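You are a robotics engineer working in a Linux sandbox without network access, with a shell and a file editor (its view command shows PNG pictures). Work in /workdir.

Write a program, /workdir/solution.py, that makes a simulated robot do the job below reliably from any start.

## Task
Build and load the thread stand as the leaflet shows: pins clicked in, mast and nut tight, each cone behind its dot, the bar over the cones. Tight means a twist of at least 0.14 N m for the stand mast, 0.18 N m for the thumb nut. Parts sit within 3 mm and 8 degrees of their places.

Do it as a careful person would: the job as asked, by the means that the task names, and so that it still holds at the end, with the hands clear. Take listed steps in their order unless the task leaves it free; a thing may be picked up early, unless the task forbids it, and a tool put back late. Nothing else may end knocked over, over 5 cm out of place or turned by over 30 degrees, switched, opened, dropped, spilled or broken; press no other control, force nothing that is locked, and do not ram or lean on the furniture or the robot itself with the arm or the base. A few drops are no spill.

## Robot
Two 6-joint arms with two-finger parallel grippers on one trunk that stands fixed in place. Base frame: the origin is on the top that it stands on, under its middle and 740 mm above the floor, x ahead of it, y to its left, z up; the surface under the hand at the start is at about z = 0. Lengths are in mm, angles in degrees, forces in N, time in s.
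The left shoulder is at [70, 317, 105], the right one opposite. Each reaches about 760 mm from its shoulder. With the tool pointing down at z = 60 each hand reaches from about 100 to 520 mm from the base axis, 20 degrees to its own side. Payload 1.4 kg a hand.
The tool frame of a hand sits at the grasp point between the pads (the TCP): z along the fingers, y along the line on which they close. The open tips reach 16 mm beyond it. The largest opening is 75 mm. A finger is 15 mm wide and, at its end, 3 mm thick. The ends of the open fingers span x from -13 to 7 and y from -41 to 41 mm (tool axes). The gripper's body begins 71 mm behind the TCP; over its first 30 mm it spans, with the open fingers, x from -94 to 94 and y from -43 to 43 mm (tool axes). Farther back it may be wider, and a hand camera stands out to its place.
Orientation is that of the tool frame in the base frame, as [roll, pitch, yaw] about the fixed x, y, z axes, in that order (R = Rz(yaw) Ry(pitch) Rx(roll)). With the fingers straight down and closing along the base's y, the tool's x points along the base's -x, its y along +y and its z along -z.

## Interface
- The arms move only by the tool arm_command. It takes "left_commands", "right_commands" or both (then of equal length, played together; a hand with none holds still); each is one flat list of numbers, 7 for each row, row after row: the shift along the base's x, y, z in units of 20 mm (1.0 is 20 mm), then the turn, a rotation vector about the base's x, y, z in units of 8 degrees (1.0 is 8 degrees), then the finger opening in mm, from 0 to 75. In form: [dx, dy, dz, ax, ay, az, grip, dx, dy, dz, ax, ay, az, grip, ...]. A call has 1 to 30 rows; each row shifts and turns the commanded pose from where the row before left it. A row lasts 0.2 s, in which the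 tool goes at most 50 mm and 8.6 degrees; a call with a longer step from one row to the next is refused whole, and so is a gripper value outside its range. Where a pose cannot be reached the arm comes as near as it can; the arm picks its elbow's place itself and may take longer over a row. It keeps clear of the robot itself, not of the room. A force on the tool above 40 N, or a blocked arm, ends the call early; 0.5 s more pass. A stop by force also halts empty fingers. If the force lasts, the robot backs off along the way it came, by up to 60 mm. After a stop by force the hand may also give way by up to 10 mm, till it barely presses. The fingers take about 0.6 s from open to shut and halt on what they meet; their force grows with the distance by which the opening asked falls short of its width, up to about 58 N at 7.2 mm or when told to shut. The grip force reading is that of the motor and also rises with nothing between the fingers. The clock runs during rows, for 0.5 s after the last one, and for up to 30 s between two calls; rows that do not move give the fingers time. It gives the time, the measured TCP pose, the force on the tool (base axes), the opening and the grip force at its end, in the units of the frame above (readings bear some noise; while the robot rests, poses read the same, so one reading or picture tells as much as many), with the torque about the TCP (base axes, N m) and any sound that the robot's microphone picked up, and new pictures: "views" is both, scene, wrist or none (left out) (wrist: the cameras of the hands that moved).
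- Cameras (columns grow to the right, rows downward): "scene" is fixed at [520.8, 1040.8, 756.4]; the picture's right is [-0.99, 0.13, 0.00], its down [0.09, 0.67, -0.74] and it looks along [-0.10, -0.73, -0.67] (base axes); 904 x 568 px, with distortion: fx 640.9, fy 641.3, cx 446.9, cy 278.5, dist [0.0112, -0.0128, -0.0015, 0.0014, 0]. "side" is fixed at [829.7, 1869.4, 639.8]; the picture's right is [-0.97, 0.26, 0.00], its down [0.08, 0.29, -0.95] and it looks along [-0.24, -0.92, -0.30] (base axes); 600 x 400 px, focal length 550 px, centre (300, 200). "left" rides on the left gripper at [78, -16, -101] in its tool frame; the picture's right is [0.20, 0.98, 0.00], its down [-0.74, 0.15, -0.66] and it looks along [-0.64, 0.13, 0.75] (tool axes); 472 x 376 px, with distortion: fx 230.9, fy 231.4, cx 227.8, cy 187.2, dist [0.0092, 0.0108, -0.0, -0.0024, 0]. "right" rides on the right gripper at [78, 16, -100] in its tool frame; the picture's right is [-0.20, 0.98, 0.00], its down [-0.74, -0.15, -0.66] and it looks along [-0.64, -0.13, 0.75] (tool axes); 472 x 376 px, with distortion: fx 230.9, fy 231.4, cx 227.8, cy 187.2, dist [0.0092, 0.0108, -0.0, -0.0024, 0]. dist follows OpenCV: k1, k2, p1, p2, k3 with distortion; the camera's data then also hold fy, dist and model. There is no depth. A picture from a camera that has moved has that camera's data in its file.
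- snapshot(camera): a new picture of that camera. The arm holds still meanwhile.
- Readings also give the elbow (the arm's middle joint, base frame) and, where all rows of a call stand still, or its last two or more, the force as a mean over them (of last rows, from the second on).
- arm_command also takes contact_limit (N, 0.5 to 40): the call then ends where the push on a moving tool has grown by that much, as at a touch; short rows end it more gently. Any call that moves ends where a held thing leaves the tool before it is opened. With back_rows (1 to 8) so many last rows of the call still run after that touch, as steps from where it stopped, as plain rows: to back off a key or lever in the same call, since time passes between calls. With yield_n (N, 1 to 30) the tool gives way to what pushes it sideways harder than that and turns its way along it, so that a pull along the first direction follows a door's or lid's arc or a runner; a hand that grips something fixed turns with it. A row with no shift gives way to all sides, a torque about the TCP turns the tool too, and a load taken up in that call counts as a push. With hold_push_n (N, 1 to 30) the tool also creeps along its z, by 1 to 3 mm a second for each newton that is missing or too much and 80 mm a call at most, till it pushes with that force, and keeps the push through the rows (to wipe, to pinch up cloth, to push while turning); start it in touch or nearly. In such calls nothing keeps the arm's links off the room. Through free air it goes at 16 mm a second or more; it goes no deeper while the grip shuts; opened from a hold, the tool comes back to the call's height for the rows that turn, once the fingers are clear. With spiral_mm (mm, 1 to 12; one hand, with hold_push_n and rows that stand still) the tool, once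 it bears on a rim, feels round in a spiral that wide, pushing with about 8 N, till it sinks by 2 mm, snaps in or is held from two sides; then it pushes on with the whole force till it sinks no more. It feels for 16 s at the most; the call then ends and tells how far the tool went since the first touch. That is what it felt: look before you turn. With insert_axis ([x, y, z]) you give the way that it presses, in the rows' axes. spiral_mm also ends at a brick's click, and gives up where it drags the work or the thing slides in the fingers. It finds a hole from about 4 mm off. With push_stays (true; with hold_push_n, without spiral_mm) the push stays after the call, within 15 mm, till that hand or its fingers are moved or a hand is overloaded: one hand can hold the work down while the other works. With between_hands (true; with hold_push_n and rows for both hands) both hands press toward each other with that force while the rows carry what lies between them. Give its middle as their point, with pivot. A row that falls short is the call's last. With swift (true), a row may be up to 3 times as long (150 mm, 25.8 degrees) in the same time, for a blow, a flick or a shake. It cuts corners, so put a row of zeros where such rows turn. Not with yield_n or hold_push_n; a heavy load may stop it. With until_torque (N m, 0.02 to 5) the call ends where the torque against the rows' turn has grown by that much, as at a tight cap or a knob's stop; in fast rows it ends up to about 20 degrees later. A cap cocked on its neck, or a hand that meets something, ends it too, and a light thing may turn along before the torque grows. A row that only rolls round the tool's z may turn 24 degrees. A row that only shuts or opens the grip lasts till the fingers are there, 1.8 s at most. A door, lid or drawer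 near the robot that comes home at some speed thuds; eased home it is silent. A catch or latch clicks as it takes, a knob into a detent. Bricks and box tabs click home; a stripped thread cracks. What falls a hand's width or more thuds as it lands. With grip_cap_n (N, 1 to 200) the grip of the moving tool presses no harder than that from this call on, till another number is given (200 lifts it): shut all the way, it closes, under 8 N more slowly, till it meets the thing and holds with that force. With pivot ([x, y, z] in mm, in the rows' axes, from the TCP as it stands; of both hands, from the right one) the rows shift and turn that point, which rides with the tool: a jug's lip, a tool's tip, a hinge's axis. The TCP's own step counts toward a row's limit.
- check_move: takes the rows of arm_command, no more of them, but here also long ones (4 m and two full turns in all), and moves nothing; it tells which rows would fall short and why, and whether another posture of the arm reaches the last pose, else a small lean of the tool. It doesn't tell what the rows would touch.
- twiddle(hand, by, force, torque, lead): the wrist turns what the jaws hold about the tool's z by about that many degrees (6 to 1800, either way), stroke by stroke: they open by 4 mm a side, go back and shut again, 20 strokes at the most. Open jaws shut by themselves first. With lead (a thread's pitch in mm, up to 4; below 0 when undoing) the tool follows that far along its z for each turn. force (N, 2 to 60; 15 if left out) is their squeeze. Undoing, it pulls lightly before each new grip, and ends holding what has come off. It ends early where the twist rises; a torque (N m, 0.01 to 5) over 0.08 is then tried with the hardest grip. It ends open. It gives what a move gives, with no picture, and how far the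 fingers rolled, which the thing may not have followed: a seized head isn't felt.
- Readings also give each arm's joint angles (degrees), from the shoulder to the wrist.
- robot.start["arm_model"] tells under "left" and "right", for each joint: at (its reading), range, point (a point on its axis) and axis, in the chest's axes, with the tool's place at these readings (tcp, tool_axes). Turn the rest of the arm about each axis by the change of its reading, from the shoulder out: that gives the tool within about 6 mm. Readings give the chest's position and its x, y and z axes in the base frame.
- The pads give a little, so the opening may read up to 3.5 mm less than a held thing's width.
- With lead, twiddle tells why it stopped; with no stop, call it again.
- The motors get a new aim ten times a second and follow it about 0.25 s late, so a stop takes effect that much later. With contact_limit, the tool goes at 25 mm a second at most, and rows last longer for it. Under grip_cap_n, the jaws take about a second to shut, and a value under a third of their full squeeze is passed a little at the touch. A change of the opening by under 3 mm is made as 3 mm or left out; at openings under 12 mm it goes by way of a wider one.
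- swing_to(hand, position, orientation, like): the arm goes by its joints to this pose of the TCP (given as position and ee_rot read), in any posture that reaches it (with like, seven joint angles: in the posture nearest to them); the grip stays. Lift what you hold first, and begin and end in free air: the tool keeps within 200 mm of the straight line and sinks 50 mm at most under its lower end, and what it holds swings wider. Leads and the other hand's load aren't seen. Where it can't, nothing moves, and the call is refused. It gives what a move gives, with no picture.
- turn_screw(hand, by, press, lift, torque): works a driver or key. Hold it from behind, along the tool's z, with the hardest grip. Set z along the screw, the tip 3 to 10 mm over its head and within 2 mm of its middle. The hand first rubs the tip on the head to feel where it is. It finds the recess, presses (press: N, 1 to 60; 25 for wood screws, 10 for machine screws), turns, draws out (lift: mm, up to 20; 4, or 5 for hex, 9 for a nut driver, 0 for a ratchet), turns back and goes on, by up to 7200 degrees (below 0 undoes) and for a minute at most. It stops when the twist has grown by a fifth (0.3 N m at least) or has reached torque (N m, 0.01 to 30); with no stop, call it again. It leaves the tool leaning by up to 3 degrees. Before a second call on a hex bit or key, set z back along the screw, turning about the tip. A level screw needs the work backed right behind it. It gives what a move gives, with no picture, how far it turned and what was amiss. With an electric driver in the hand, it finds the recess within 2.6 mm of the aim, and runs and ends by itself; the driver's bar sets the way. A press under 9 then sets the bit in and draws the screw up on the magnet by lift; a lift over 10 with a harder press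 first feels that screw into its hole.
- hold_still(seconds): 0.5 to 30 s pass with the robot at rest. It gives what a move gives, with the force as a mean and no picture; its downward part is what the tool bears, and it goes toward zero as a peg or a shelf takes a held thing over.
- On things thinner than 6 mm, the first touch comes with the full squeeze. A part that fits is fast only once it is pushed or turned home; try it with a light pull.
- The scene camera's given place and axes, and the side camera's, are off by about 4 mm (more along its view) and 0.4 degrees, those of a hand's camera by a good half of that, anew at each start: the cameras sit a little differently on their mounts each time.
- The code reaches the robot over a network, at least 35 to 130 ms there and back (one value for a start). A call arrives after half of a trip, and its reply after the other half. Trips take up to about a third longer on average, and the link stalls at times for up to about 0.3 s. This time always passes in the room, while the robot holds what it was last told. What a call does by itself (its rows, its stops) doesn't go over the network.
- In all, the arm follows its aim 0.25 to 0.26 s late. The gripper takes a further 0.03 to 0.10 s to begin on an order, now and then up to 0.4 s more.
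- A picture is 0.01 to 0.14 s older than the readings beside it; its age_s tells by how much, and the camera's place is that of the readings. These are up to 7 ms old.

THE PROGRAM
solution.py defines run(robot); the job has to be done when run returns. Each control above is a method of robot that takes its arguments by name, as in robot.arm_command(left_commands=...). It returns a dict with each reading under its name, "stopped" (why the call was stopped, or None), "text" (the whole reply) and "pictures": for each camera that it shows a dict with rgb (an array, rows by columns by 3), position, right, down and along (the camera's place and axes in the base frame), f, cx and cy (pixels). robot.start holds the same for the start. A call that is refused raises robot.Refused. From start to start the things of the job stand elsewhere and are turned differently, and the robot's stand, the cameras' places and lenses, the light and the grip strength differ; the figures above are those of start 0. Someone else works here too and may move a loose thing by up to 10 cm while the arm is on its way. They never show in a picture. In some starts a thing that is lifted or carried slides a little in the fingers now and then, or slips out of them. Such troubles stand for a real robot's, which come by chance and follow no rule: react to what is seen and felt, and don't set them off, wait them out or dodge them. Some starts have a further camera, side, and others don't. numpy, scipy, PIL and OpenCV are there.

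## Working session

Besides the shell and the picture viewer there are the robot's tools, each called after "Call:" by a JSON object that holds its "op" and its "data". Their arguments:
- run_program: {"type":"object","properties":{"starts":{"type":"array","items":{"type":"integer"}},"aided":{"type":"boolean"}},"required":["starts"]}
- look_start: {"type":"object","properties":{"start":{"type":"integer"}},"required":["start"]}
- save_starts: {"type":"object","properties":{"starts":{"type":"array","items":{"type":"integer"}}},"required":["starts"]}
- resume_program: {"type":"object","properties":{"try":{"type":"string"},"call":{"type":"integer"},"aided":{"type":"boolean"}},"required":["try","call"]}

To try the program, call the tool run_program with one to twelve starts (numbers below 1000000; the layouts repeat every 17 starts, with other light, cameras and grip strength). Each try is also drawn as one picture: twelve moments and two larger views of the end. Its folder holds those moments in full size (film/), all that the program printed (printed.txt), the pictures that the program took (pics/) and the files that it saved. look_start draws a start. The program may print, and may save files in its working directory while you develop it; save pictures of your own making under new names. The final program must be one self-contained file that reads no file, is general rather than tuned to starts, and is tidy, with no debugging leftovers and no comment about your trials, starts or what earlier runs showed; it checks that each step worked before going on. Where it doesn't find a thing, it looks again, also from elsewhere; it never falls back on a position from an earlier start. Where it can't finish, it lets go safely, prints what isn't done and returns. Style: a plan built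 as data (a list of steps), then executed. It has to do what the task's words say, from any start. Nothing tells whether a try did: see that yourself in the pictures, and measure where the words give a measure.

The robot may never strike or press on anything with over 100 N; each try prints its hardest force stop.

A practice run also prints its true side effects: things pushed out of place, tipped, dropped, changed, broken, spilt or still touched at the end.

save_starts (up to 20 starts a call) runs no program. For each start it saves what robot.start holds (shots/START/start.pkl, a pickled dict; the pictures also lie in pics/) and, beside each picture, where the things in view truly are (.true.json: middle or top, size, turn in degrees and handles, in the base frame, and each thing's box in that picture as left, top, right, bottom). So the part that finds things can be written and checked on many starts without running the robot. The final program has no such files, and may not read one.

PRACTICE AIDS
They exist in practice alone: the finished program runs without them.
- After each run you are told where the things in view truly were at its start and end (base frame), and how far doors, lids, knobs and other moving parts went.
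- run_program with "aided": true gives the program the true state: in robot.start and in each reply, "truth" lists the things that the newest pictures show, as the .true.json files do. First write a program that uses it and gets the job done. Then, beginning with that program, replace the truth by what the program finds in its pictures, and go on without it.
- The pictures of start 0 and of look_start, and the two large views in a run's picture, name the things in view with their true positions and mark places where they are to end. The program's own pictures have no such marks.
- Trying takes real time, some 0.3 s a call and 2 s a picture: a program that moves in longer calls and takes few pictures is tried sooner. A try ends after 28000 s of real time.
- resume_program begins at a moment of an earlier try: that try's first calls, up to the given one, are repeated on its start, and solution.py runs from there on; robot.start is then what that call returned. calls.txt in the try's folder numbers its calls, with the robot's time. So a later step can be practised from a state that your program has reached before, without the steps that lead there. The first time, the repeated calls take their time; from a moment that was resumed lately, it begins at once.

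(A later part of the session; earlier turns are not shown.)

View /workdir/tmp/m.png

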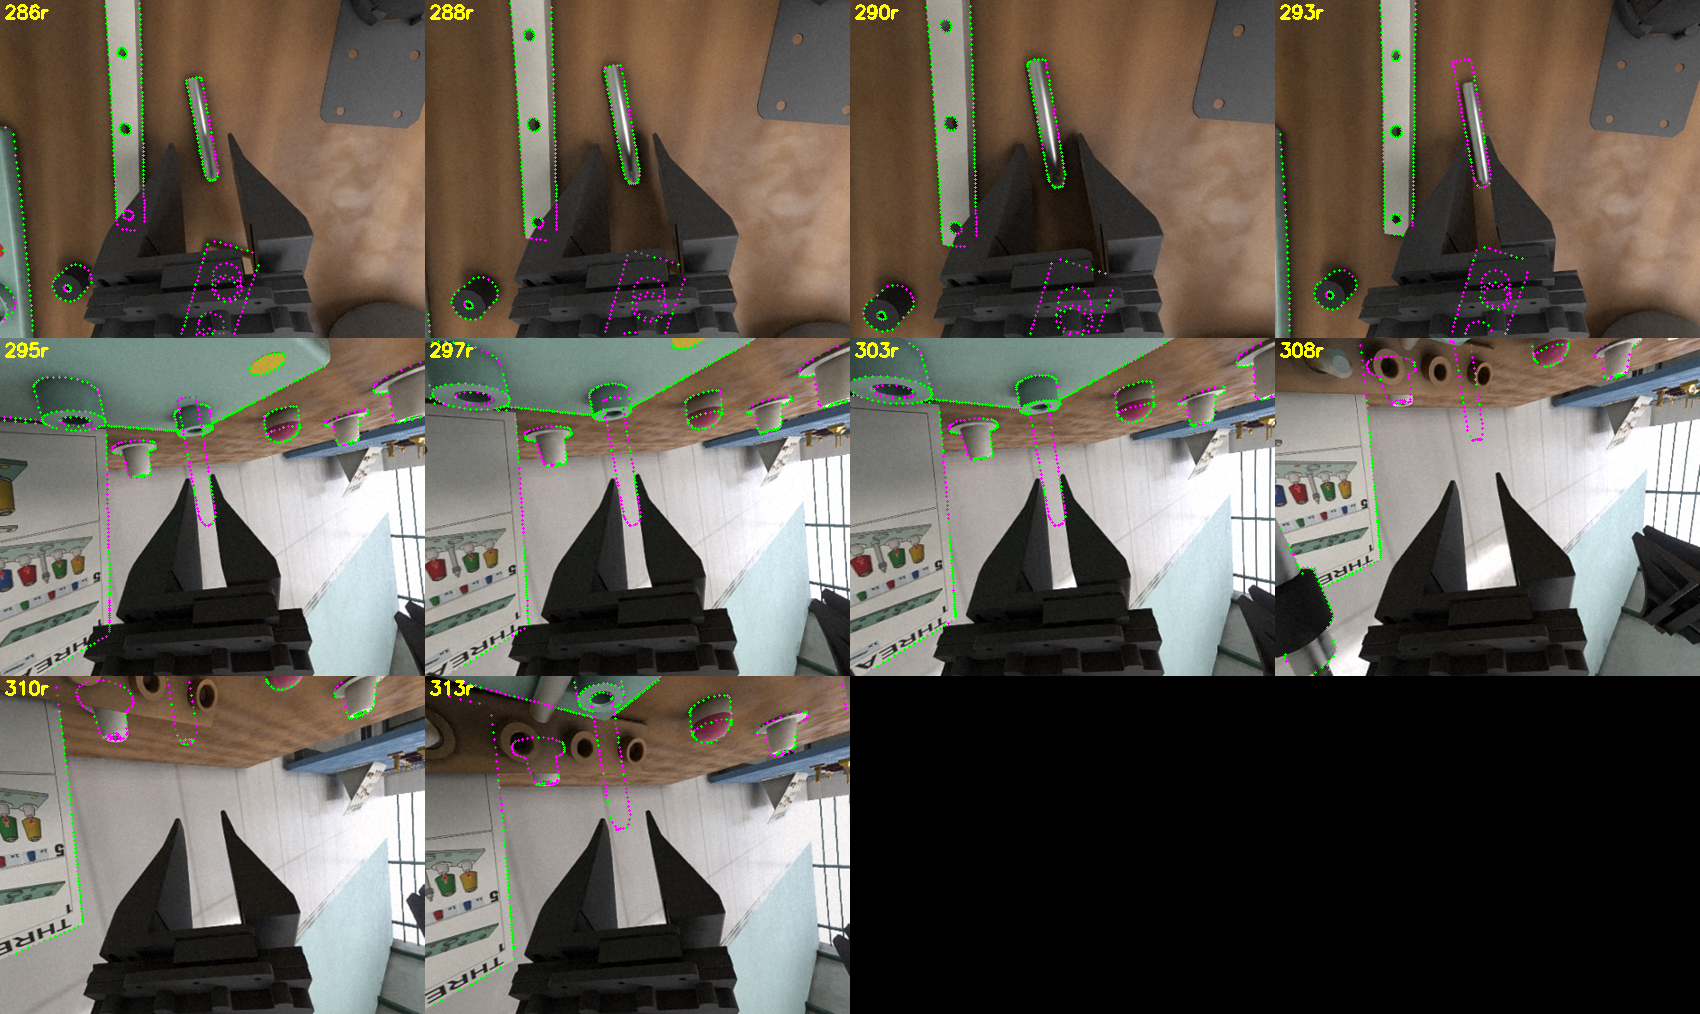

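```bash
cd /workdir && ls dev/src && wc -l dev/src/*.py && cat dev/src/00_head.py dev/src/10_kin.py
```

```text
00_head.py
10_kin.py
20_shapes.py
30_belief.py
40_vision.py
45_find.py
50_world.py
60_move.py
65_survey.py
70_grasp.py
80_hands.py
85_fasten.py
90_plan.py
   118 dev/src/00_head.py
   140 dev/src/10_kin.py
   185 dev/src/20_shapes.py
   192 dev/src/30_belief.py
   282 dev/src/40_vision.py
   104 dev/src/45_find.py
   242 dev/src/50_world.py
   288 dev/src/60_move.py
   120 dev/src/65_survey.py
   190 dev/src/70_grasp.py
   177 dev/src/80_hands.py
   137 dev/src/85_fasten.py
   237 dev/src/90_plan.py
  2412 total
"""Build and load the thread stand as its leaflet shows.

One Kalman filter holds the places of all things and the errors of the arms and cameras; it is
updated by fitting the outlines of the things to every picture. The plan is a list of steps. Each
step picks a part, carries it on a collision-free path, homes in by sight, fits it and checks it.
Lengths are in mm, angles in degrees (rotation vectors in radians), forces in N.
"""
import contextlib
import itertools
import re  # DBG
from dataclasses import dataclass, replace

import cv2
import numpy as np
from scipy.sparse.csgraph import dijkstra
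from scipy.spatial.distance import cdist
from scipy.spatial.transform import Rotation

UP = np.array([0.0, 0.0, 1.0])
DEG = np.pi / 180


class Trouble(Exception):
    """A part of a step did not work out."""


class Blocked(Trouble):
    """There is no clear way for an arm."""


class Astray(Trouble):
    """A thing is not where it was believed to be."""

    def __init__(self, thing):
        super().__init__(f"the {thing.name} is not where it was")
        self.thing = thing


class Slipped(Trouble):
    """The held thing has left the fingers."""

    def __init__(self, thing):
        super().__init__(f"the {thing.name} has slipped out of the fingers")
        self.thing = thing


# ---------------------------------------------------------------- rigid motions

def rot(vector):
    return cv2.Rodrigues(np.array(vector, float))[0]


def rotvec(R):
    return Rotation.from_matrix(R).as_rotvec()


def norm(v):
    return np.linalg.norm(v, axis=-1)


def unit(v):
    return v / (norm(v)[..., None] + 1e-12)


def pose(p=(0, 0, 0), R=None, yaw=0.0):
    T = np.eye(4)
    T[:3, :3] = rot(UP * yaw * DEG) if R is None else R
    T[:3, 3] = p
    return T


def inv(T):
    return pose(-T[:3, :3].T @ T[:3, 3], T[:3, :3].T)


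def carry(T, points):
    return np.asarray(points, float) @ T[:3, :3].T + T[:3, 3]


def shifted(T, by):
    return pose(T[:3, 3] + by, T[:3, :3])


def turned(T, vector, about):
    R = rot(vector)
    return pose(about + R @ (T[:3, 3] - about), R @ T[:3, :3])


def blend(A, B, t):
    turn = rot(t * rotvec(B[:3, :3] @ A[:3, :3].T))
    return pose(A[:3, 3] + t * (B[:3, 3] - A[:3, 3]), turn @ A[:3, :3])


def angle_between(A, B):
    return norm(rotvec(B[:3, :3] @ A[:3, :3].T)) / DEG


def bearing(v):
    return np.arctan2(v[1], v[0]) / DEG


def towards(heading):
    return np.array([np.cos(heading * DEG), np.sin(heading * DEG), 0.0])


def wrap(angle, period=360):
    return (angle + period / 2) % period - period / 2


def lying(T):
    return T[2, 2] < 0.7


def tool_pose(p, heading, pitch):
    """The fingers close along a level line and lean from straight down towards the heading."""
    return pose(p, rot(UP * heading * DEG) @ rot((0, -pitch * DEG, 0)) @ np.diag([-1.0, 1, -1]))


# ---------------------------------------------------------------- the robot's build

SIGN = {"left": 1.0, "right": -1.0}
JOINT_LOW = np.array([-148.0, -88, 14, -88, 2, -118])
JOINT_HIGH = np.array([173.0, 118, 175, 88, 178, 118])
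UPPER_ARM, FOREARM, FOREARM_DROP, WRIST, HAND, HAND_OFFSET = 264.0, 245.0, 60.0, 74.0, 166.3, 44.0
OPEN, LINK_BALLS = 75.0, 14
STIFFNESS = np.array([80, 80, 80, 10, 10, 10]) * DEG  # of the joints, in N m per degree
FRICTION_LAG = np.array([0.3, 0.58, 0.6, 0.55, 0.42, 0.38])


def arm_base(side):
    return np.array([60.0, 300 * SIGN[side], 105.0])


def forward(side, q):
    """Tool poses, and a point on and the direction of each joint's axis, for rows of angles."""
    s = SIGN[side]
    q = np.atleast_2d(q)[:, :, None] * DEG
    out = np.cos(q[:, 0]) * [1, 0, 0] - s * np.sin(q[:, 0]) * [0, 1, 0]
    across = np.cross(UP, out)

    def leaning(angle):
        return np.sin(angle) * out + np.cos(angle) * UP

    base = np.broadcast_to(arm_base(side), out.shape)
    shoulder = base + 20 * out
    elbow = shoulder + UPPER_ARM * leaning(q[:, 1])
    bend = q[:, 1] + q[:, 2]
    wrist = elbow + FOREARM * leaning(bend) - FOREARM_DROP * leaning(bend + np.pi / 2)
    link, side_axis = leaning(bend + q[:, 3]), leaning(bend + q[:, 3] + np.pi / 2)
    knuckle = wrist + WRIST * link
    z = np.sin(q[:, 4]) * link - s * np.cos(q[:, 4]) * across
    x = np.cos(q[:, 5]) * side_axis - s * np.sin(q[:, 5]) * np.cross(z, side_axis)
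    T = np.zeros((len(q), 4, 4))
    T[:, :3] = np.stack([x, np.cross(z, x), z, knuckle + HAND * z + HAND_OFFSET * x], -1)
    T[:, 3, 3] = 1
    points = np.stack([base, shoulder, elbow, wrist, knuckle, knuckle], 1)
    axes = np.stack([-s * UP + 0 * out, across, across, across, -s * side_axis, -s * z], 1)
    return T, points, axes


def inverse(side, T):
    """Joint angles for tool poses, elbow up; NaN where the arm is too short."""
    s = SIGN[side]
    T = np.reshape(T, (-1, 4, 4))
    x, z = T[:, :3, 0], T[:, :3, 2]
    knuckle = T[:, :3, 3] - HAND_OFFSET * x - HAND * z - arm_base(side)
    out = unit(knuckle * [1, 1, 0])
    across = np.cross(UP, out)
    sideways = (z * across).sum(1)
    link = unit(z - sideways[:, None] * across)
    wrist = knuckle - WRIST * link
    r, h = (wrist * out).sum(1) - 20, wrist[:, 2]
    lower = np.hypot(FOREARM, FOREARM_DROP)
    c = (r * r + h * h - UPPER_ARM ** 2 - lower ** 2) / (2 * UPPER_ARM * lower)
    bend = np.arccos(np.where(np.abs(c) <= 1, c, np.nan))
    q2 = np.arctan2(r, h) - np.arctan2(lower * np.sin(bend), UPPER_ARM + lower * c)
    q3 = bend + np.arctan2(FOREARM_DROP, FOREARM)
    q4 = wrap(np.arctan2((link * out).sum(1), link[:, 2]) - q2 - q3, 2 * np.pi)
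    side_axis = np.cross(across, link)
    q6 = -s * np.arctan2((x * np.cross(z, side_axis)).sum(1), (x * side_axis).sum(1))
    q1 = -s * np.arctan2(out[:, 1], out[:, 0])
    return np.stack([q1, q2, q3, q4, np.arccos(np.clip(-s * sideways, -1, 1)), q6], 1) / DEG


def joint_margin(q):
    return np.nan_to_num(np.minimum(q - JOINT_LOW, JOINT_HIGH - q).min(-1), nan=-99.0)


def ball_chain(a, b, radius, count):
    return [(*p, radius) for p in np.linspace(a, b, count)]


def hand_balls(side, gap):
    """Balls (x, y, z, radius) that fill the hand, in its tool frame."""
    balls = []
    for z, far, thick in ((15, -8, 4), (9, -13, 4), (2, -19, 5), (-6, -26, 6.5), (-15, -34, 9),
                          (-27, -45, 14), (-41, -58, 20), (-58, -80, 25)):
        r = thick / 2
        for y in (-gap / 2 - r, gap / 2 + r):
            balls += ball_chain((5 - r, y, z), (far + r, y, z), r, 2 + int((5 - far) / (thick + 7)))
    for y in (-34, -11, 11, 34):
        balls += ball_chain((-10, y, -84), (-78, y, -84), 16, 4)
    balls += ball_chain((-44, 0, -112), (-44, 0, -170), 34, 3)
    balls += ball_chain((0, 4, -140), (66, 14, -116), 10, 5) + [(86, 17, -109, 20)]
    return np.array(balls) * [1, -SIGN[side], 1, 1]


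def link_balls(points, axes, side):
    """Balls that fill wrist, forearm, elbow and upper arm, for rows of postures."""
    _, shoulder, elbow, wrist, knuckle, _ = np.moveaxis(points, 1, 0)
    balls = [(knuckle - 52 * -SIGN[side] * axes[:, 4], 40), (knuckle, 36), (wrist, 42)]
    crest = elbow + FOREARM_DROP * unit(np.cross(wrist - elbow, axes[:, 2]))
    balls += [(wrist + t * (crest - wrist), 36) for t in (0.2, 0.4, 0.6, 0.8)]
    balls += [(crest, 48), (elbow, 56)]
    balls += [(elbow + t * (shoulder - elbow), 42) for t in (0.2, 0.4, 0.6, 0.8, 1)]
    return np.stack([np.c_[c, np.full(len(c), r)] for c, r in balls], 1)


def foot_balls(side):
    x, y, _ = arm_base(side)
    return np.array(ball_chain((x, y, 15), (x, y, 60), 44, 2))


def guard_balls(side):
    """The room round an arm's base plate that the robot keeps its hands out of."""
    x, y, _ = arm_base(side)
    return np.array(ball_chain((x, y - 66, 29), (x, y + 66, 29), 64, 5))


def shoulder_balls(side):
    """Balls that an arm fills in any posture."""
    x, y, z = arm_base(side)
    return np.array(ball_chain((x, y, 15), (x, y, z + 90), 46, 5))


POLE_BALLS = np.array(ball_chain((0, 0, 15), (0, 0, 60), 52, 2)
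                      + ball_chain((0, 0, 100), (-165, 0, 620), 32, 13))

# Edges of a finger that the hand's camera sees against the background, from end to end, with the
# finger to their right; y counts outward from its pad.
FINGER_EDGES = (((-16.0, 0.2, 5), (-45.9, 2.1, -28)), ((5.0, 7.0, -7), (5.1, 3.5, 13)),
                ((5.2, 22.1, -46), (5.2, 10.0, -17)))


def hand_outlines(side, gap):
    """Corner points of the convex pieces of the hand that block its own camera's view."""
    pieces = [[(x, y, z) for x, z in ((-45, -72), (-8, -72), (0, -112)) for y in (-47, 47)],
              [(4, y - gap / 2, z) for y in (-25, 36) for z in (-60, -68)]
              + [(-45, y - gap / 2, -68) for y in (-25, 36)]]
    for finger in (-1, 1):
        tip = [(5, 0, 18), (5, 3, 18), (-5, 0, 18), (-5, 3, 18)]
        waist = [(5, 0, -11), (5, 7.5, -11), (-30, 1, -11), (-30, 7.5, -11)]
        root = [(5, 3, -65), (5, 25, -52), (5, 25, -65), (-75, 4, -60), (-58, 25, -60)]
        for piece in (tip + waist, waist + root):
            pieces.append([(x, finger * (gap / 2 + y), z) for x, y, z in piece])
    return [np.array(piece, float) * [1, -SIGN[side], 1] for piece in pieces]
```

```bash
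cd /workdir && cat dev/src/20_shapes.py dev/src/60_move.py
```

```text
# ---------------------------------------------------------------- the shapes of the things

# Weights of red, green and blue by which a thing of that tone stands out from what lies round it.
CONTRAST = {None: (0, 0, 0), "white": (0.35, 0.15, 0.5), "dark": (-0.6, -0.4, 0),
            "mint": (-1, 0.5, 0.5), "red": (0.8, -0.8, 0), "green": (-0.5, 1, -0.5),
            "blue": (-0.7, 0, 0.7), "yellow": (0.3, 0.4, -0.7), "pink": (0.5, -1, 0.5)}
THREAD_COLOURS = ("yellow", "green", "red", "blue")


class Shape:
    """Upright round bodies (x, y, [(radius, z), ...], tone), rims on level faces
    (x, y, z, radius, tone inside) and slabs (half x, half y, low z, high z, tone)."""

    def __init__(self, bodies=(), rims=(), slabs=()):
        self.bodies, self.rims, self.slabs = bodies, rims, slabs
        self.drums = np.array([(x, y, z0, z1, r0, r1) for x, y, profile, _ in bodies
                               for (r0, z0), (r1, z1) in zip(profile, profile[1:]) if z1 > z0],
                              float).reshape(-1, 6)
        self.height = max([*self.drums[:, 3], *(slab[3] for slab in slabs)])
        self.radius = max([*(norm(self.drums[:, :2]) + self.drums[:, 4:].max(1)),
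                           *(np.hypot(*slab[:2]) for slab in slabs)])
        ring = np.array([towards(a) for a in range(0, 360, 30)])
        self.hulls = [np.vstack([(x, y, z0) + r0 * ring, (x, y, z1) + r1 * ring])
                      for x, y, z0, z1, r0, r1 in self.drums]
        self.hulls += [np.array(list(itertools.product((-hx, hx), (-hy, hy), (low, high))))
                       for hx, hy, low, high, _ in slabs]

    def outline(self, eye, step):
        """Rows of (point, tangent, outward direction, contrast, is-contour) as seen from eye."""
        rows = []

        def add(points, tangent, outward, tone, contour):
            rows.append(np.hstack([np.broadcast_to(a, (len(points), np.shape(a)[-1])) for a in
                                   (points, tangent, outward, CONTRAST[tone], [contour])]))

        def circle(x, y, z, r):
            count = max(12, int(2 * np.pi * r / step))
            a = np.arange(count) * 2 * np.pi / count
            radial = np.c_[np.cos(a), np.sin(a), 0 * a]
            return (x, y, z) + r * radial, np.cross(UP, radial), radial

        def line(a, b):
            count = max(1, int(norm(b - a) / step))
            return a + (np.arange(count)[:, None] + 0.5) / count * (b - a), unit(b - a)

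        for x, y, profile, tone in self.bodies:
            corners = np.array([(0, profile[0][1]), *profile, (0, profile[-1][1])], float)
            faces = unit(np.diff(corners, axis=0)[:, ::-1] * [1, -1])
            for (r, z), below, above in zip(profile, faces, faces[1:]):
                if below[0] * above[1] - below[1] * above[0] <= 0:
                    continue
                points, tangent, radial = circle(x, y, z, r)
                front = [((eye - points) * (f[0] * radial + f[1] * UP)).sum(1) > 0
                         for f in (below, above)]
                middle = unit(below + above)
                k = front[0] != front[1]
                add(points[k], tangent[k], middle[0] * radial[k] + middle[1] * UP, tone, 1)
                if tone is None and below @ above < 0.5:
                    k = front[0] & front[1]
                    add(points[k], tangent[k], radial[k], None, 0)
            for (r0, z0), (r1, z1) in zip(profile, profile[1:]):
                away = eye - (x, y, 0)
                ratio = (r0 + (r1 - r0) * (eye[2] - z0) / max(z1 - z0, 1e-6)) / norm(away[:2])
                if z1 - z0 < 1 or abs(ratio) >= 1:
                    continue
                for sense in (-1, 1):
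                    radial = towards(bearing(away) + sense * np.arccos(ratio) / DEG)
                    add(*line((x, y, z0) + r0 * radial, (x, y, z1) + r1 * radial), radial, tone, 1)
        for x, y, z, r, tone in self.rims:
            if eye[2] > z:
                add(*circle(x, y, z, r), tone, 0)
        for hx, hy, low, high, tone in self.slabs:
            for out, reach, half in (((1, 0, 0), hx, hy), ((-1, 0, 0), hx, hy),
                                     ((0, 1, 0), hy, hx), ((0, -1, 0), hy, hx)):
                out = np.array(out, float)
                z = low if eye @ out > reach else high
                middle, along = reach * out + z * UP, (half - 3) * np.cross(UP, out)
                add(*line(middle - along, middle + along), out + (UP if z == high else -UP), tone, 1)
        return np.vstack(rows)

    def blocks(self, start, end):
        """Which of the straight lines from start to end run through the shape."""
        way = end - start
        way = np.where(np.abs(way) < 1e-9, 1e-9, way)
        hit = np.zeros(len(start), bool)
        for hx, hy, low, high, _ in self.slabs:
            a = ([0.3 - hx, 0.3 - hy, low + 0.3] - start) / way
            b = ([hx - 0.3, hy - 0.3, high - 0.3] - start) / way
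            hit |= np.minimum(a, b).max(1).clip(0) < np.maximum(a, b).min(1).clip(None, 1)
        x, y, z0, z1, r0, r1 = self.drums.T[:, :, None]
        a, b = (z0 + 0.05 - start[:, 2]) / way[:, 2], (z1 - 0.05 - start[:, 2]) / way[:, 2]
        first, last = np.minimum(a, b).clip(0), np.maximum(a, b).clip(None, 1)
        slope = (r1 - r0) / (z1 - z0)
        px, py = start[:, 0] - x, start[:, 1] - y
        r, dr = r0 - 0.3 + slope * (start[:, 2] - z0), slope * way[:, 2]
        square = way[:, 0] ** 2 + way[:, 1] ** 2 - dr ** 2
        linear = px * way[:, 0] + py * way[:, 1] - r * dr
        nearest = np.clip(-linear / np.maximum(square, 1e-9), first, last)
        inside = np.min([(square * t + 2 * linear) * t for t in (first, nearest, last)], 0)
        return hit | ((first < last) & (inside + px ** 2 + py ** 2 - r ** 2 < 0)).any(0)

    def distance(self, points):
        """How far points lie from the shape; below zero inside it."""
        gaps = [np.stack([np.abs(points[:, 0]) - hx, np.abs(points[:, 1]) - hy,
                          np.maximum(low - points[:, 2], points[:, 2] - high)])
                for hx, hy, low, high, _ in self.slabs]
        for x, y, z0, z1, r0, r1 in self.drums:
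            r = r0 + (r1 - r0) * np.clip((points[:, 2] - z0) / (z1 - z0), 0, 1)
            gaps.append(np.stack([np.hypot(points[:, 0] - x, points[:, 1] - y) - r,
                                  np.maximum(z0 - points[:, 2], points[:, 2] - z1)]))
        return np.min([np.sqrt((g.clip(0) ** 2).sum(0)) + g.max(0).clip(None, 0) for g in gaps], 0)

    def balls(self):
        """Balls (x, y, z, radius) along the shape's surface."""
        balls = []
        for x, y, z0, z1, r0, r1 in self.drums:
            size = min(r0, r1, 8, (z1 - z0) / 2)
            for t in np.linspace(0, 1, 1 + int((z1 - z0) / 12)):
                ring = r0 + t * (r1 - r0) - size
                centre = (x, y, z0 + size + t * (z1 - z0 - 2 * size))
                balls += [(*centre + ring * towards(a), size)
                          for a in range(0, 360, 45 if ring > 5 else 120 if ring > 1 else 360)]
        for hx, hy, low, high, _ in self.slabs:
            r = (high - low) / 2
            for x in (r - hx, hx - r):
                balls += ball_chain((x, r - hy, low + r), (x, hy - r, low + r), r, int(hy / 7))
        return np.array(balls)


def rod(radius, low, high, tone=None, at=(0, 0)):
    return (*at, [(radius, low), (radius, high)], tone)


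# The plate's x runs from the dots to the sockets, its y along their row.
ROW_X, DOT_X, RING_X, PLATE_TOP, BOSS_TOP, STUD_TOP = 18.0, -43.8, -36.5, 15.8, 29.7, 42.0
STATIONS = (135.1, 58.0, -58.0, -135.1)
RACK_MAST, RACK_PINS, RACK_FLOOR, RACK_TOP = -100.3, (-44.2, 3.8, 51.8, 99.8), 10.0, 25.8
PIN_LENGTH, MAST_SHOULDER, MAST_LENGTH = 82.0, 165.0, 185.0


def plate_shape(dots=(None,) * 4):
    return Shape(
        [rod(13, PLATE_TOP, BOSS_TOP - 0.2, at=(ROW_X, y)) for y in STATIONS]
        + [rod(11.5, PLATE_TOP, BOSS_TOP, at=(ROW_X, 0)), rod(3, BOSS_TOP, STUD_TOP, at=(ROW_X, 0)),
           rod(22.3, PLATE_TOP, 23, at=(RING_X, 0))],
        [(ROW_X, y, BOSS_TOP - 0.2, 6.2, "dark") for y in STATIONS]
        + [(DOT_X, y, PLATE_TOP, 8.8, tone) for y, tone in zip(STATIONS, dots)],
        [(62, 174.6, 3.6, PLATE_TOP - 1.4, "mint")])


def cone_shape(colour):
    return Shape([(0, 0, [(27.8, 6), (20.4, 100)], colour), rod(13.5, 100, 108, "white")],
                 [(0, 0, 108, 10.3, "dark")])


SHAPES = {
    "plate": plate_shape(),
    "rack": Shape([rod(12.4, RACK_FLOOR, RACK_TOP, at=(0, y)) for y in (RACK_MAST, *RACK_PINS)],
                  [(0, y, RACK_TOP, 7.6, "dark") for y in RACK_PINS]
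                  + [(0, RACK_MAST, RACK_TOP, 9.8, "dark")], [(24.3, 124.7, 0, 9.5, None)]),
    "easel": Shape(slabs=[(60, 208, 0, 115, None)]),
    "leaflet": Shape(slabs=[(150, 208, -3, 0, "white")]),
    "mast": Shape([rod(8, 0, MAST_SHOULDER), rod(12, 120.8, 146.8, "dark"),
                   rod(2.7, MAST_SHOULDER, MAST_LENGTH)]),
    "pin": Shape([(0, 0, [(6, 0), (6, 76), (3.5, PIN_LENGTH)], None)]),
    "holder": Shape([(0, 0, [(27.9, 0), (27.9, 4), (17.5, 4), (14.8, 35.8), (12.2, 40)], "white")],
                    [(0, 0, 40, 6.1, "dark")]),
    "bar": Shape(rims=[(0, 0, 10, 3.5, "dark")] + [(0, y, 10, 4.7, "dark") for y in STATIONS],
                 slabs=[(11, 150, 0, 10, "white")]),
    "nut": Shape([rod(14.5, 3, 18, "dark")], [(0, 0, 18, 3.5, "dark")]),
    "cushion": Shape([rod(19, 0, 21),
                      (0, 0, [(18.6, 21), (17.2, 24), (14, 28), (8.6, 31.5), (2, 33)], "pink")]),
}


def on_its_side(dip, radius, length):
    """The pose of a fallen thing: its middle over the origin, its top towards y, its x down."""
    R = rot((-dip * DEG, 0, 0)) @ [[0, -1, 0], [0, 0, 1], [-1, 0, 0]]
    return pose((0, -length / 2, radius), R)


FALLEN = {"cone": on_its_side(4.5, 28.2, 108), "pin": on_its_side(0, 6, PIN_LENGTH),
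          "mast": on_its_side(-1.9, 8, MAST_LENGTH)}


# ---------------------------------------------------------------- keeping clear

BACK_OF_TABLE = 350.0  # in the plate's frame
TRAVEL_MARGIN = 18.0


class Space:
    """The room that one arm has with its fingers at some gap. With work (a thing and a pose for it),
    the empty hand is at that thing, and its fingertips may come close to what lies under it."""

    def __init__(self, world, arm, gap, floor=0.0, alone=False, work=None):
        self.arm, self.floor = arm, floor
        self.hand, poses = hand_balls(arm.side, gap), {t: t.pose() for t in world.things}
        if work:
            poses.update([work])
        elif arm.held:
            balls = arm.held.shape.balls()
            balls[:, :3] = carry(arm.held.value, balls[:, :3])
            self.hand = np.vstack([self.hand, balls])
            del poses[arm.held]
        self.slack = np.r_[(self.hand[:, 2] > -10) * 9.0 * bool(work), np.zeros(LINK_BALLS)]
        self.solids = [(inv(T), t.shape, bool(work) and t.shape.distance(
            carry(inv(T), [work[1][:3, 3]]))[0] < 15) for t, T in poses.items()]
        self.back = inv(world.plate.pose())[0] if world.plate else np.zeros(4)
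        other = world.other(arm)
        balls = shoulder_balls(other.side) if alone else other.balls()
        self.robot = np.vstack([POLE_BALLS + [0, 0, 0, 12], balls + [0, 0, 0, 24],
                                guard_balls(other.side)])

    def clearance(self, q):
        """The least distance from anything, for rows of readings; -99 where out of range."""
        q = np.atleast_2d(q)
        out, valid = np.full(len(q), -99.0), joint_margin(q) > 1.5
        if not valid.any():
            return out
        balls = self.arm.balls_at(q[valid], self.hand)
        centres, radii = balls[..., :3].reshape(-1, 3), balls[..., 3].ravel()
        slack = np.tile(self.slack, len(balls))
        gaps = np.minimum(centres[:, 2] + slack,
                          BACK_OF_TABLE - centres @ self.back[:3] - self.back[3])
        for to_local, shape, under in self.solids:
            local = carry(to_local, centres)
            near = ((local[:, 2] < shape.height + radii + 40)
                    & (norm(local[:, :2]) < shape.radius + radii + 40))
            if near.any():
                gaps[near] = np.minimum(gaps[near], shape.distance(local[near]) + under * slack[near])
        gaps = (gaps - radii).reshape(len(balls), -1)
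        count = len(self.hand)
        hand = balls[:, :count]
        low = (hand[..., 2] - hand[..., 3] + self.slack[:count]).min(1) - self.floor
        outer = np.concatenate([hand[:, ::3], balls[:, count - 1:-3]], 1)
        apart = cdist(outer[..., :3].reshape(-1, 3), self.robot[:, :3]) - self.robot[:, 3]
        apart = (apart.min(1).reshape(len(balls), -1) - outer[..., 3]).min(1)
        guard = np.tile(guard_balls(self.arm.side), (len(balls), 1, 1))
        own = np.concatenate([balls[:, -10:] + [0, 0, 0, 10], guard], 1)
        inner = (norm(hand[:, :, None, :3] - own[:, None, :, :3]) - hand[:, :, None, 3]
                 - own[:, None, :, 3]).min((1, 2))
        shunned = 2.5 * cdist(q[valid], self.arm.shunned).min(1, initial=99) - 15
        out[valid] = np.min([gaps.min(1), low, apart, inner, shunned], 0)
        return out

    def marks(self, q):
        """A few points of the arm, side by side, whose shift measures the length of a move."""
        balls = self.arm.balls_at(q, np.array([(0, 0, 0, 0), (80, 0, -100, 0), (0, 60, -60, 0)]))
        return balls[:, [0, 1, 2, 5], :3].reshape(len(balls), -1) / 2

    def passable(self, a, b, margin, ends=(99, 99)):
        """Whether the straight way in joint space is clear; near tight ends less will do."""
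        length = norm(np.diff(self.marks(np.linspace(a, b, 5)), axis=0)).sum()
        t = np.linspace(0, 1, 3 + int(length / 9))
        needed = np.minimum(margin, np.minimum(ends[0] - 1 + 0.12 * length * t,
                                               ends[1] - 1 + 0.12 * length * (1 - t)))
        q = a + t[:, None] * (b - a)
        return all((self.clearance(q[k::4]) > needed[k::4]).all() for k in (2, 0, 1, 3))

    def route(self, start, goal, rng, margin=TRAVEL_MARGIN):
        """The shortest clear chain of postures over a random road map, or None."""
        ends = self.clearance([start, goal])
        if self.passable(start, goal, margin, ends):
            return [goal]
        near = []
        for T in self.arm.tool_at(np.array([start, goal])):
            for k in range(70):
                by = rng.normal(size=3) * k * [0.8, 0.8, 0] + UP * rng.uniform(10, 50 + 2 * k)
                lean = -T[:3, 1] * rng.uniform(0, 0.5 * k) * DEG + UP * rng.normal() * k * 0.4 * DEG
                near.append(shifted(turned(T, lean, T[:3, 3]), by))
        nodes = np.vstack([self.arm.angles_for(np.array(near)), postures(self.arm, rng, 250)])
        nodes = np.vstack([start, goal, nodes[self.clearance(nodes) > margin + 3]])
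        ends = np.r_[ends, np.full(len(nodes), 99)]
        marks = self.marks(nodes)
        cost, clear = cdist(marks, marks) + 0.6 * cdist(nodes, nodes) + 25, set()
        cost *= 1 + cost / 3000
        for _ in range(500):
            length, before = dijkstra(cost, indices=1, return_predecessors=True)
            if not np.isfinite(length[0]):
                break
            chain = [0]
            while chain[-1] != 1:
                chain.append(before[chain[-1]])
            for a, b in zip(chain, chain[1:]):
                if (a, b) not in clear and not self.passable(*nodes[[a, b]], margin, ends[[a, b]]):
                    cost[a, b] = cost[b, a] = 0
                    break
                clear.add((a, b))
            else:
                return list(nodes[chain[1:]])
        return None


def postures(arm, rng, count, heights=(130, 380), reach=(170, 520), pitches=(5, 65)):
    """Random postures with the fingers' closing line level."""
    azimuth = -SIGN[arm.side] * rng.uniform(-75, 100, count)
    poses = [tool_pose(arm_base(arm.side) * [1, 1, 0] + rng.uniform(*reach) * towards(a)
                       + UP * rng.uniform(*heights), a + rng.normal() * 35, rng.uniform(*pitches))
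             for a in azimuth]
    q = arm.angles_for(np.array(poses))
    return q[(joint_margin(q) > 4) & (q[:, 1] > -40)]


# ---------------------------------------------------------------- moving

def rows_along(side, start, path, pace):
    """The angles at which the rows end that lead through a list of angles, easing in and out."""
    fine = np.vstack([start] + [np.linspace(a, b, 2 + int(np.abs(b - a).max() * 2))[1:]
                                for a, b in zip([start, *path], path)])
    T = forward(side, fine)[0]
    turns = Rotation.from_matrix(T[1:, :3, :3] @ T[:-1, :3, :3].transpose(0, 2, 1)).magnitude()
    steps = np.maximum(norm(np.diff(T[:, :3, 3], axis=0)), turns / DEG * 5.5)
    steps = np.maximum(steps, np.abs(np.diff(fine, axis=0)).max(1) * 4.5) + 1e-9
    way = np.r_[0, np.cumsum(steps)]
    middle = way[1:] - steps / 2
    speed = np.minimum(pace, np.sqrt(40 + 22 * np.minimum(middle, way[-1] - middle)))
    clock = np.r_[0, np.cumsum(steps / speed)]
    ticks = np.linspace(0, clock[-1], 2 + int(clock[-1]))[1:]
    return np.stack([np.interp(ticks, clock, angles) for angles in fine.T], 1)


def commands(side, start, ends, grip):
    T = forward(side, np.vstack([start, ends]))[0]
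    turns = Rotation.from_matrix(T[1:, :3, :3] @ T[:-1, :3, :3].transpose(0, 2, 1)).as_rotvec()
    rows = np.c_[np.diff(T[:, :3, 3], axis=0) / 20, turns / DEG / 8, np.full(len(ends), grip)]
    return {f"{side}_commands": rows.ravel().tolist()}


class Mover(World):
    """Moves the arms: along planned routes, along lines, and in fine steps."""

    def __init__(self, robot):
        super().__init__(robot)
        self.rng, self.busy = np.random.default_rng(0), self.arms["right"]

    def play(self, arm, ends, **options):
        """Command one row for each set of angles; returns why the robot stopped short, if it did."""
        self.busy = arm
        for k in range(0, len(ends), 30):
            part = ends[k:k + 30]
            reply = self.call("arm_command", **options, **commands(arm.side, arm.aim, part, arm.grip))
            arm.aim = part[-1]
            if reply["stopped"] or "out of reach" in reply["text"]:
                arm.aim = arm.q.copy()
                return reply["stopped"] or "out of reach"
        return None

    def proceed(self, arm, ends):
        stop = self.play(arm, ends)
        if stop and arm.held and "left the tool" in stop:
            raise Slipped(arm.held)
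        if stop == "out of reach":
            arm.shunned = np.vstack([arm.shunned, arm.q])
        if stop:
            raise Trouble(f"the {arm.side} arm fell short ({stop})")

    def follow(self, arm, path, pace=40.0, push=None):
        """Go through a list of angles, leading each joint by the lag of its friction. With push,
        the hand is expected to bear on something, and presses down by that much."""
        aims, before, moved = [], arm.q, np.abs(path[-1] - arm.q).max()
        for q in path:
            way = np.sign(q - before) * (np.abs(q - before) > 0.04)
            arm.way, before = np.where(way, way, arm.way / 2), q
            aims.append(q + arm.lag * arm.way + arm.give(q, push or 0))
        self.proceed(arm, rows_along(arm.side, arm.aim, aims, pace))
        if push is None:
            arm.learn((path[-1] - arm.q).clip(-1.5, 1.5), way, moved)

    def set_grip(self, arm, gap, **options):
        arm.grip = float(np.clip(gap, 0, OPEN))
        self.play(arm, arm.aim[None], **options)

    def relax(self, arm):
        """Stop pressing and twisting."""
        arm.way = np.zeros(6)
        self.play(arm, rows_along(arm.side, arm.aim, [arm.q], 20))

    def line(self, arm, T):
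        """Readings along the straight line from the tool's pose to T."""
        start = arm.tool.pose()
        count = 1 + int(norm(T[:3, 3] - start[:3, 3]) / 10 + angle_between(start, T) / 4)
        q = arm.angles_for(np.array([blend(start, T, (k + 1) / count) for k in range(count)]))
        if joint_margin(q).min() < 0:
            raise Trouble(f"the {arm.side} arm cannot reach along its line")
        return q

    def steer(self, arm, T, pace=12.0, push=None):
        self.follow(arm, self.line(arm, T), pace, push)

    def alight(self, arm, T):
        """Come down to T with a run-up in every joint, so that their friction acts the same way
        each time, and as it will on the way further down."""
        q, above = arm.angles_for(np.array([T, shifted(T, 2 * UP)]))
        self.follow(arm, [above + 0.25 * np.sign(above - q), q], 7)

    def settle(self, arm, T, within, height):
        """Steer until the tool is that near to T, sideways and in height, or nearly so."""
        for leniency in np.linspace(1, 2.2, 9):
            miss = T[:3, 3] - arm.tool.at()
            note("  settle", miss, angle_between(T, arm.tool.pose()))  # DBG
            if max(norm(miss[:2]) / within, abs(miss[2]) / height,
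                   angle_between(T, arm.tool.pose()) / 2) < leniency:
                return
            self.steer(arm, T)
        raise Trouble(f"the {arm.side} hand does not get to its place")

    def travel(self, arm, goal, gap=None, floor=0.0):
        """Go to a posture by a clear route; the other arm makes way if it has to."""
        gap = min(arm.gap, OPEN) if gap is None else gap
        for attempt in range(4):
            space = Space(self, arm, max(gap, arm.gap), floor=floor)
            apart = Space(self, arm, max(gap, arm.gap), floor=floor, alone=True)
            if attempt == 1 or space.clearance(goal) < min(apart.clearance(goal)[0], 35):
                self.make_way(self.other(arm), arm, goal, floor)
                space = Space(self, arm, max(gap, arm.gap), floor=floor)
            path = space.route(arm.q, goal, self.rng, TRAVEL_MARGIN - 3 * attempt)
            if path:
                arm.parked, arm.refuge = False, None
                if not arm.held:
                    arm.grip = gap
                self.follow(arm, path, 28 if arm.held else 42)
                arm.refuge = arm.tool.pose()
                return
        raise Blocked(f"there is no clear way for the {arm.side} arm")

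    def make_way(self, arm, user, goal, floor=0.0):
        """Draw an arm back to a posture far from where the other one is and wants to be."""
        space = Space(self, arm, arm.gap, floor=floor)
        q = postures(arm, self.rng, 400, (240, 320), (170, 300))
        wanted = user.balls_at(np.linspace(user.q, goal, 4), hand_balls(user.side, OPEN)[::-6])
        mine = arm.balls_at(q, space.hand[::-6])[:, :-3, :3]
        apart = cdist(mine.reshape(-1, 3), wanted[..., :3].reshape(-1, 3)).min(1).reshape(len(q), -1)
        merit = (apart.min(1).clip(0, 330) + 0.3 * apart.clip(0, 330).mean(1) - 0.5 * np.abs(q[:, 0] - 10)
                 - 0.4 * np.abs(q[:, 4] - 90) - 0.3 * np.abs(q[:, 5])
                 + 20 * (space.clearance(q) - TRAVEL_MARGIN - 12).clip(None, 0))
        for k in np.argsort(-merit)[:3]:
            path = space.route(arm.q, q[k], self.rng)
            if path:
                arm.refuge = None
                self.follow(arm, path)
                arm.parked = True
                return

    def rise(self, arm):
        """Lift a hand from its first pose to above all that stands on the table."""
        T, base = arm.tool.pose(), arm_base(arm.side)
        azimuth = bearing(T[:3, 3] - base)
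        lifted = tool_pose(T[:3, 3] + 55 * UP, bearing(-T[:3, 0]), 18)
        high = tool_pose(base * [1, 1, 0] + 290 * towards(azimuth) + 265 * UP, azimuth, 35)
        self.follow(arm, [*self.line(arm, lifted), arm.angles_for(high)[0]], 25)

    def vantage(self, arms, points, worth, floor=0.0):
        """The arm and posture from which a hand's camera sees the most worth of some points."""
        best = (0, None, None)
        for arm in arms:
            q = postures(arm, self.rng, 500, (max(floor, 60) + 30, 330), (130, 460), (-20, 50))
            q = q[Space(self, arm, arm.gap, floor=floor).clearance(q) > TRAVEL_MARGIN + 4]
            for angles, T in zip(q, arm.tool_at(q) @ arm.camera.value):
                merit = worth @ sight(T, points) / (1 + norm(angles - arm.q) / 900)
                best = max(best, (merit, arm, angles), key=lambda entry: entry[0])
        return best[1:]


def sight(camera, points):
    """How well a hand's camera shows points, in the part of its picture clear of the fingers."""
    x, y, z = carry(inv(camera), points).T
    rays = points - camera[:3, 3]
    steep = np.clip(-unit(rays)[:, 2] / 0.6, 0, 1)
    return ((np.abs(x) < 0.9 * z) & (y > -0.7 * z) & (y < -0.2 * z)) * steep \
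        * np.clip(380 / norm(rays), 0, 1) ** 2
```

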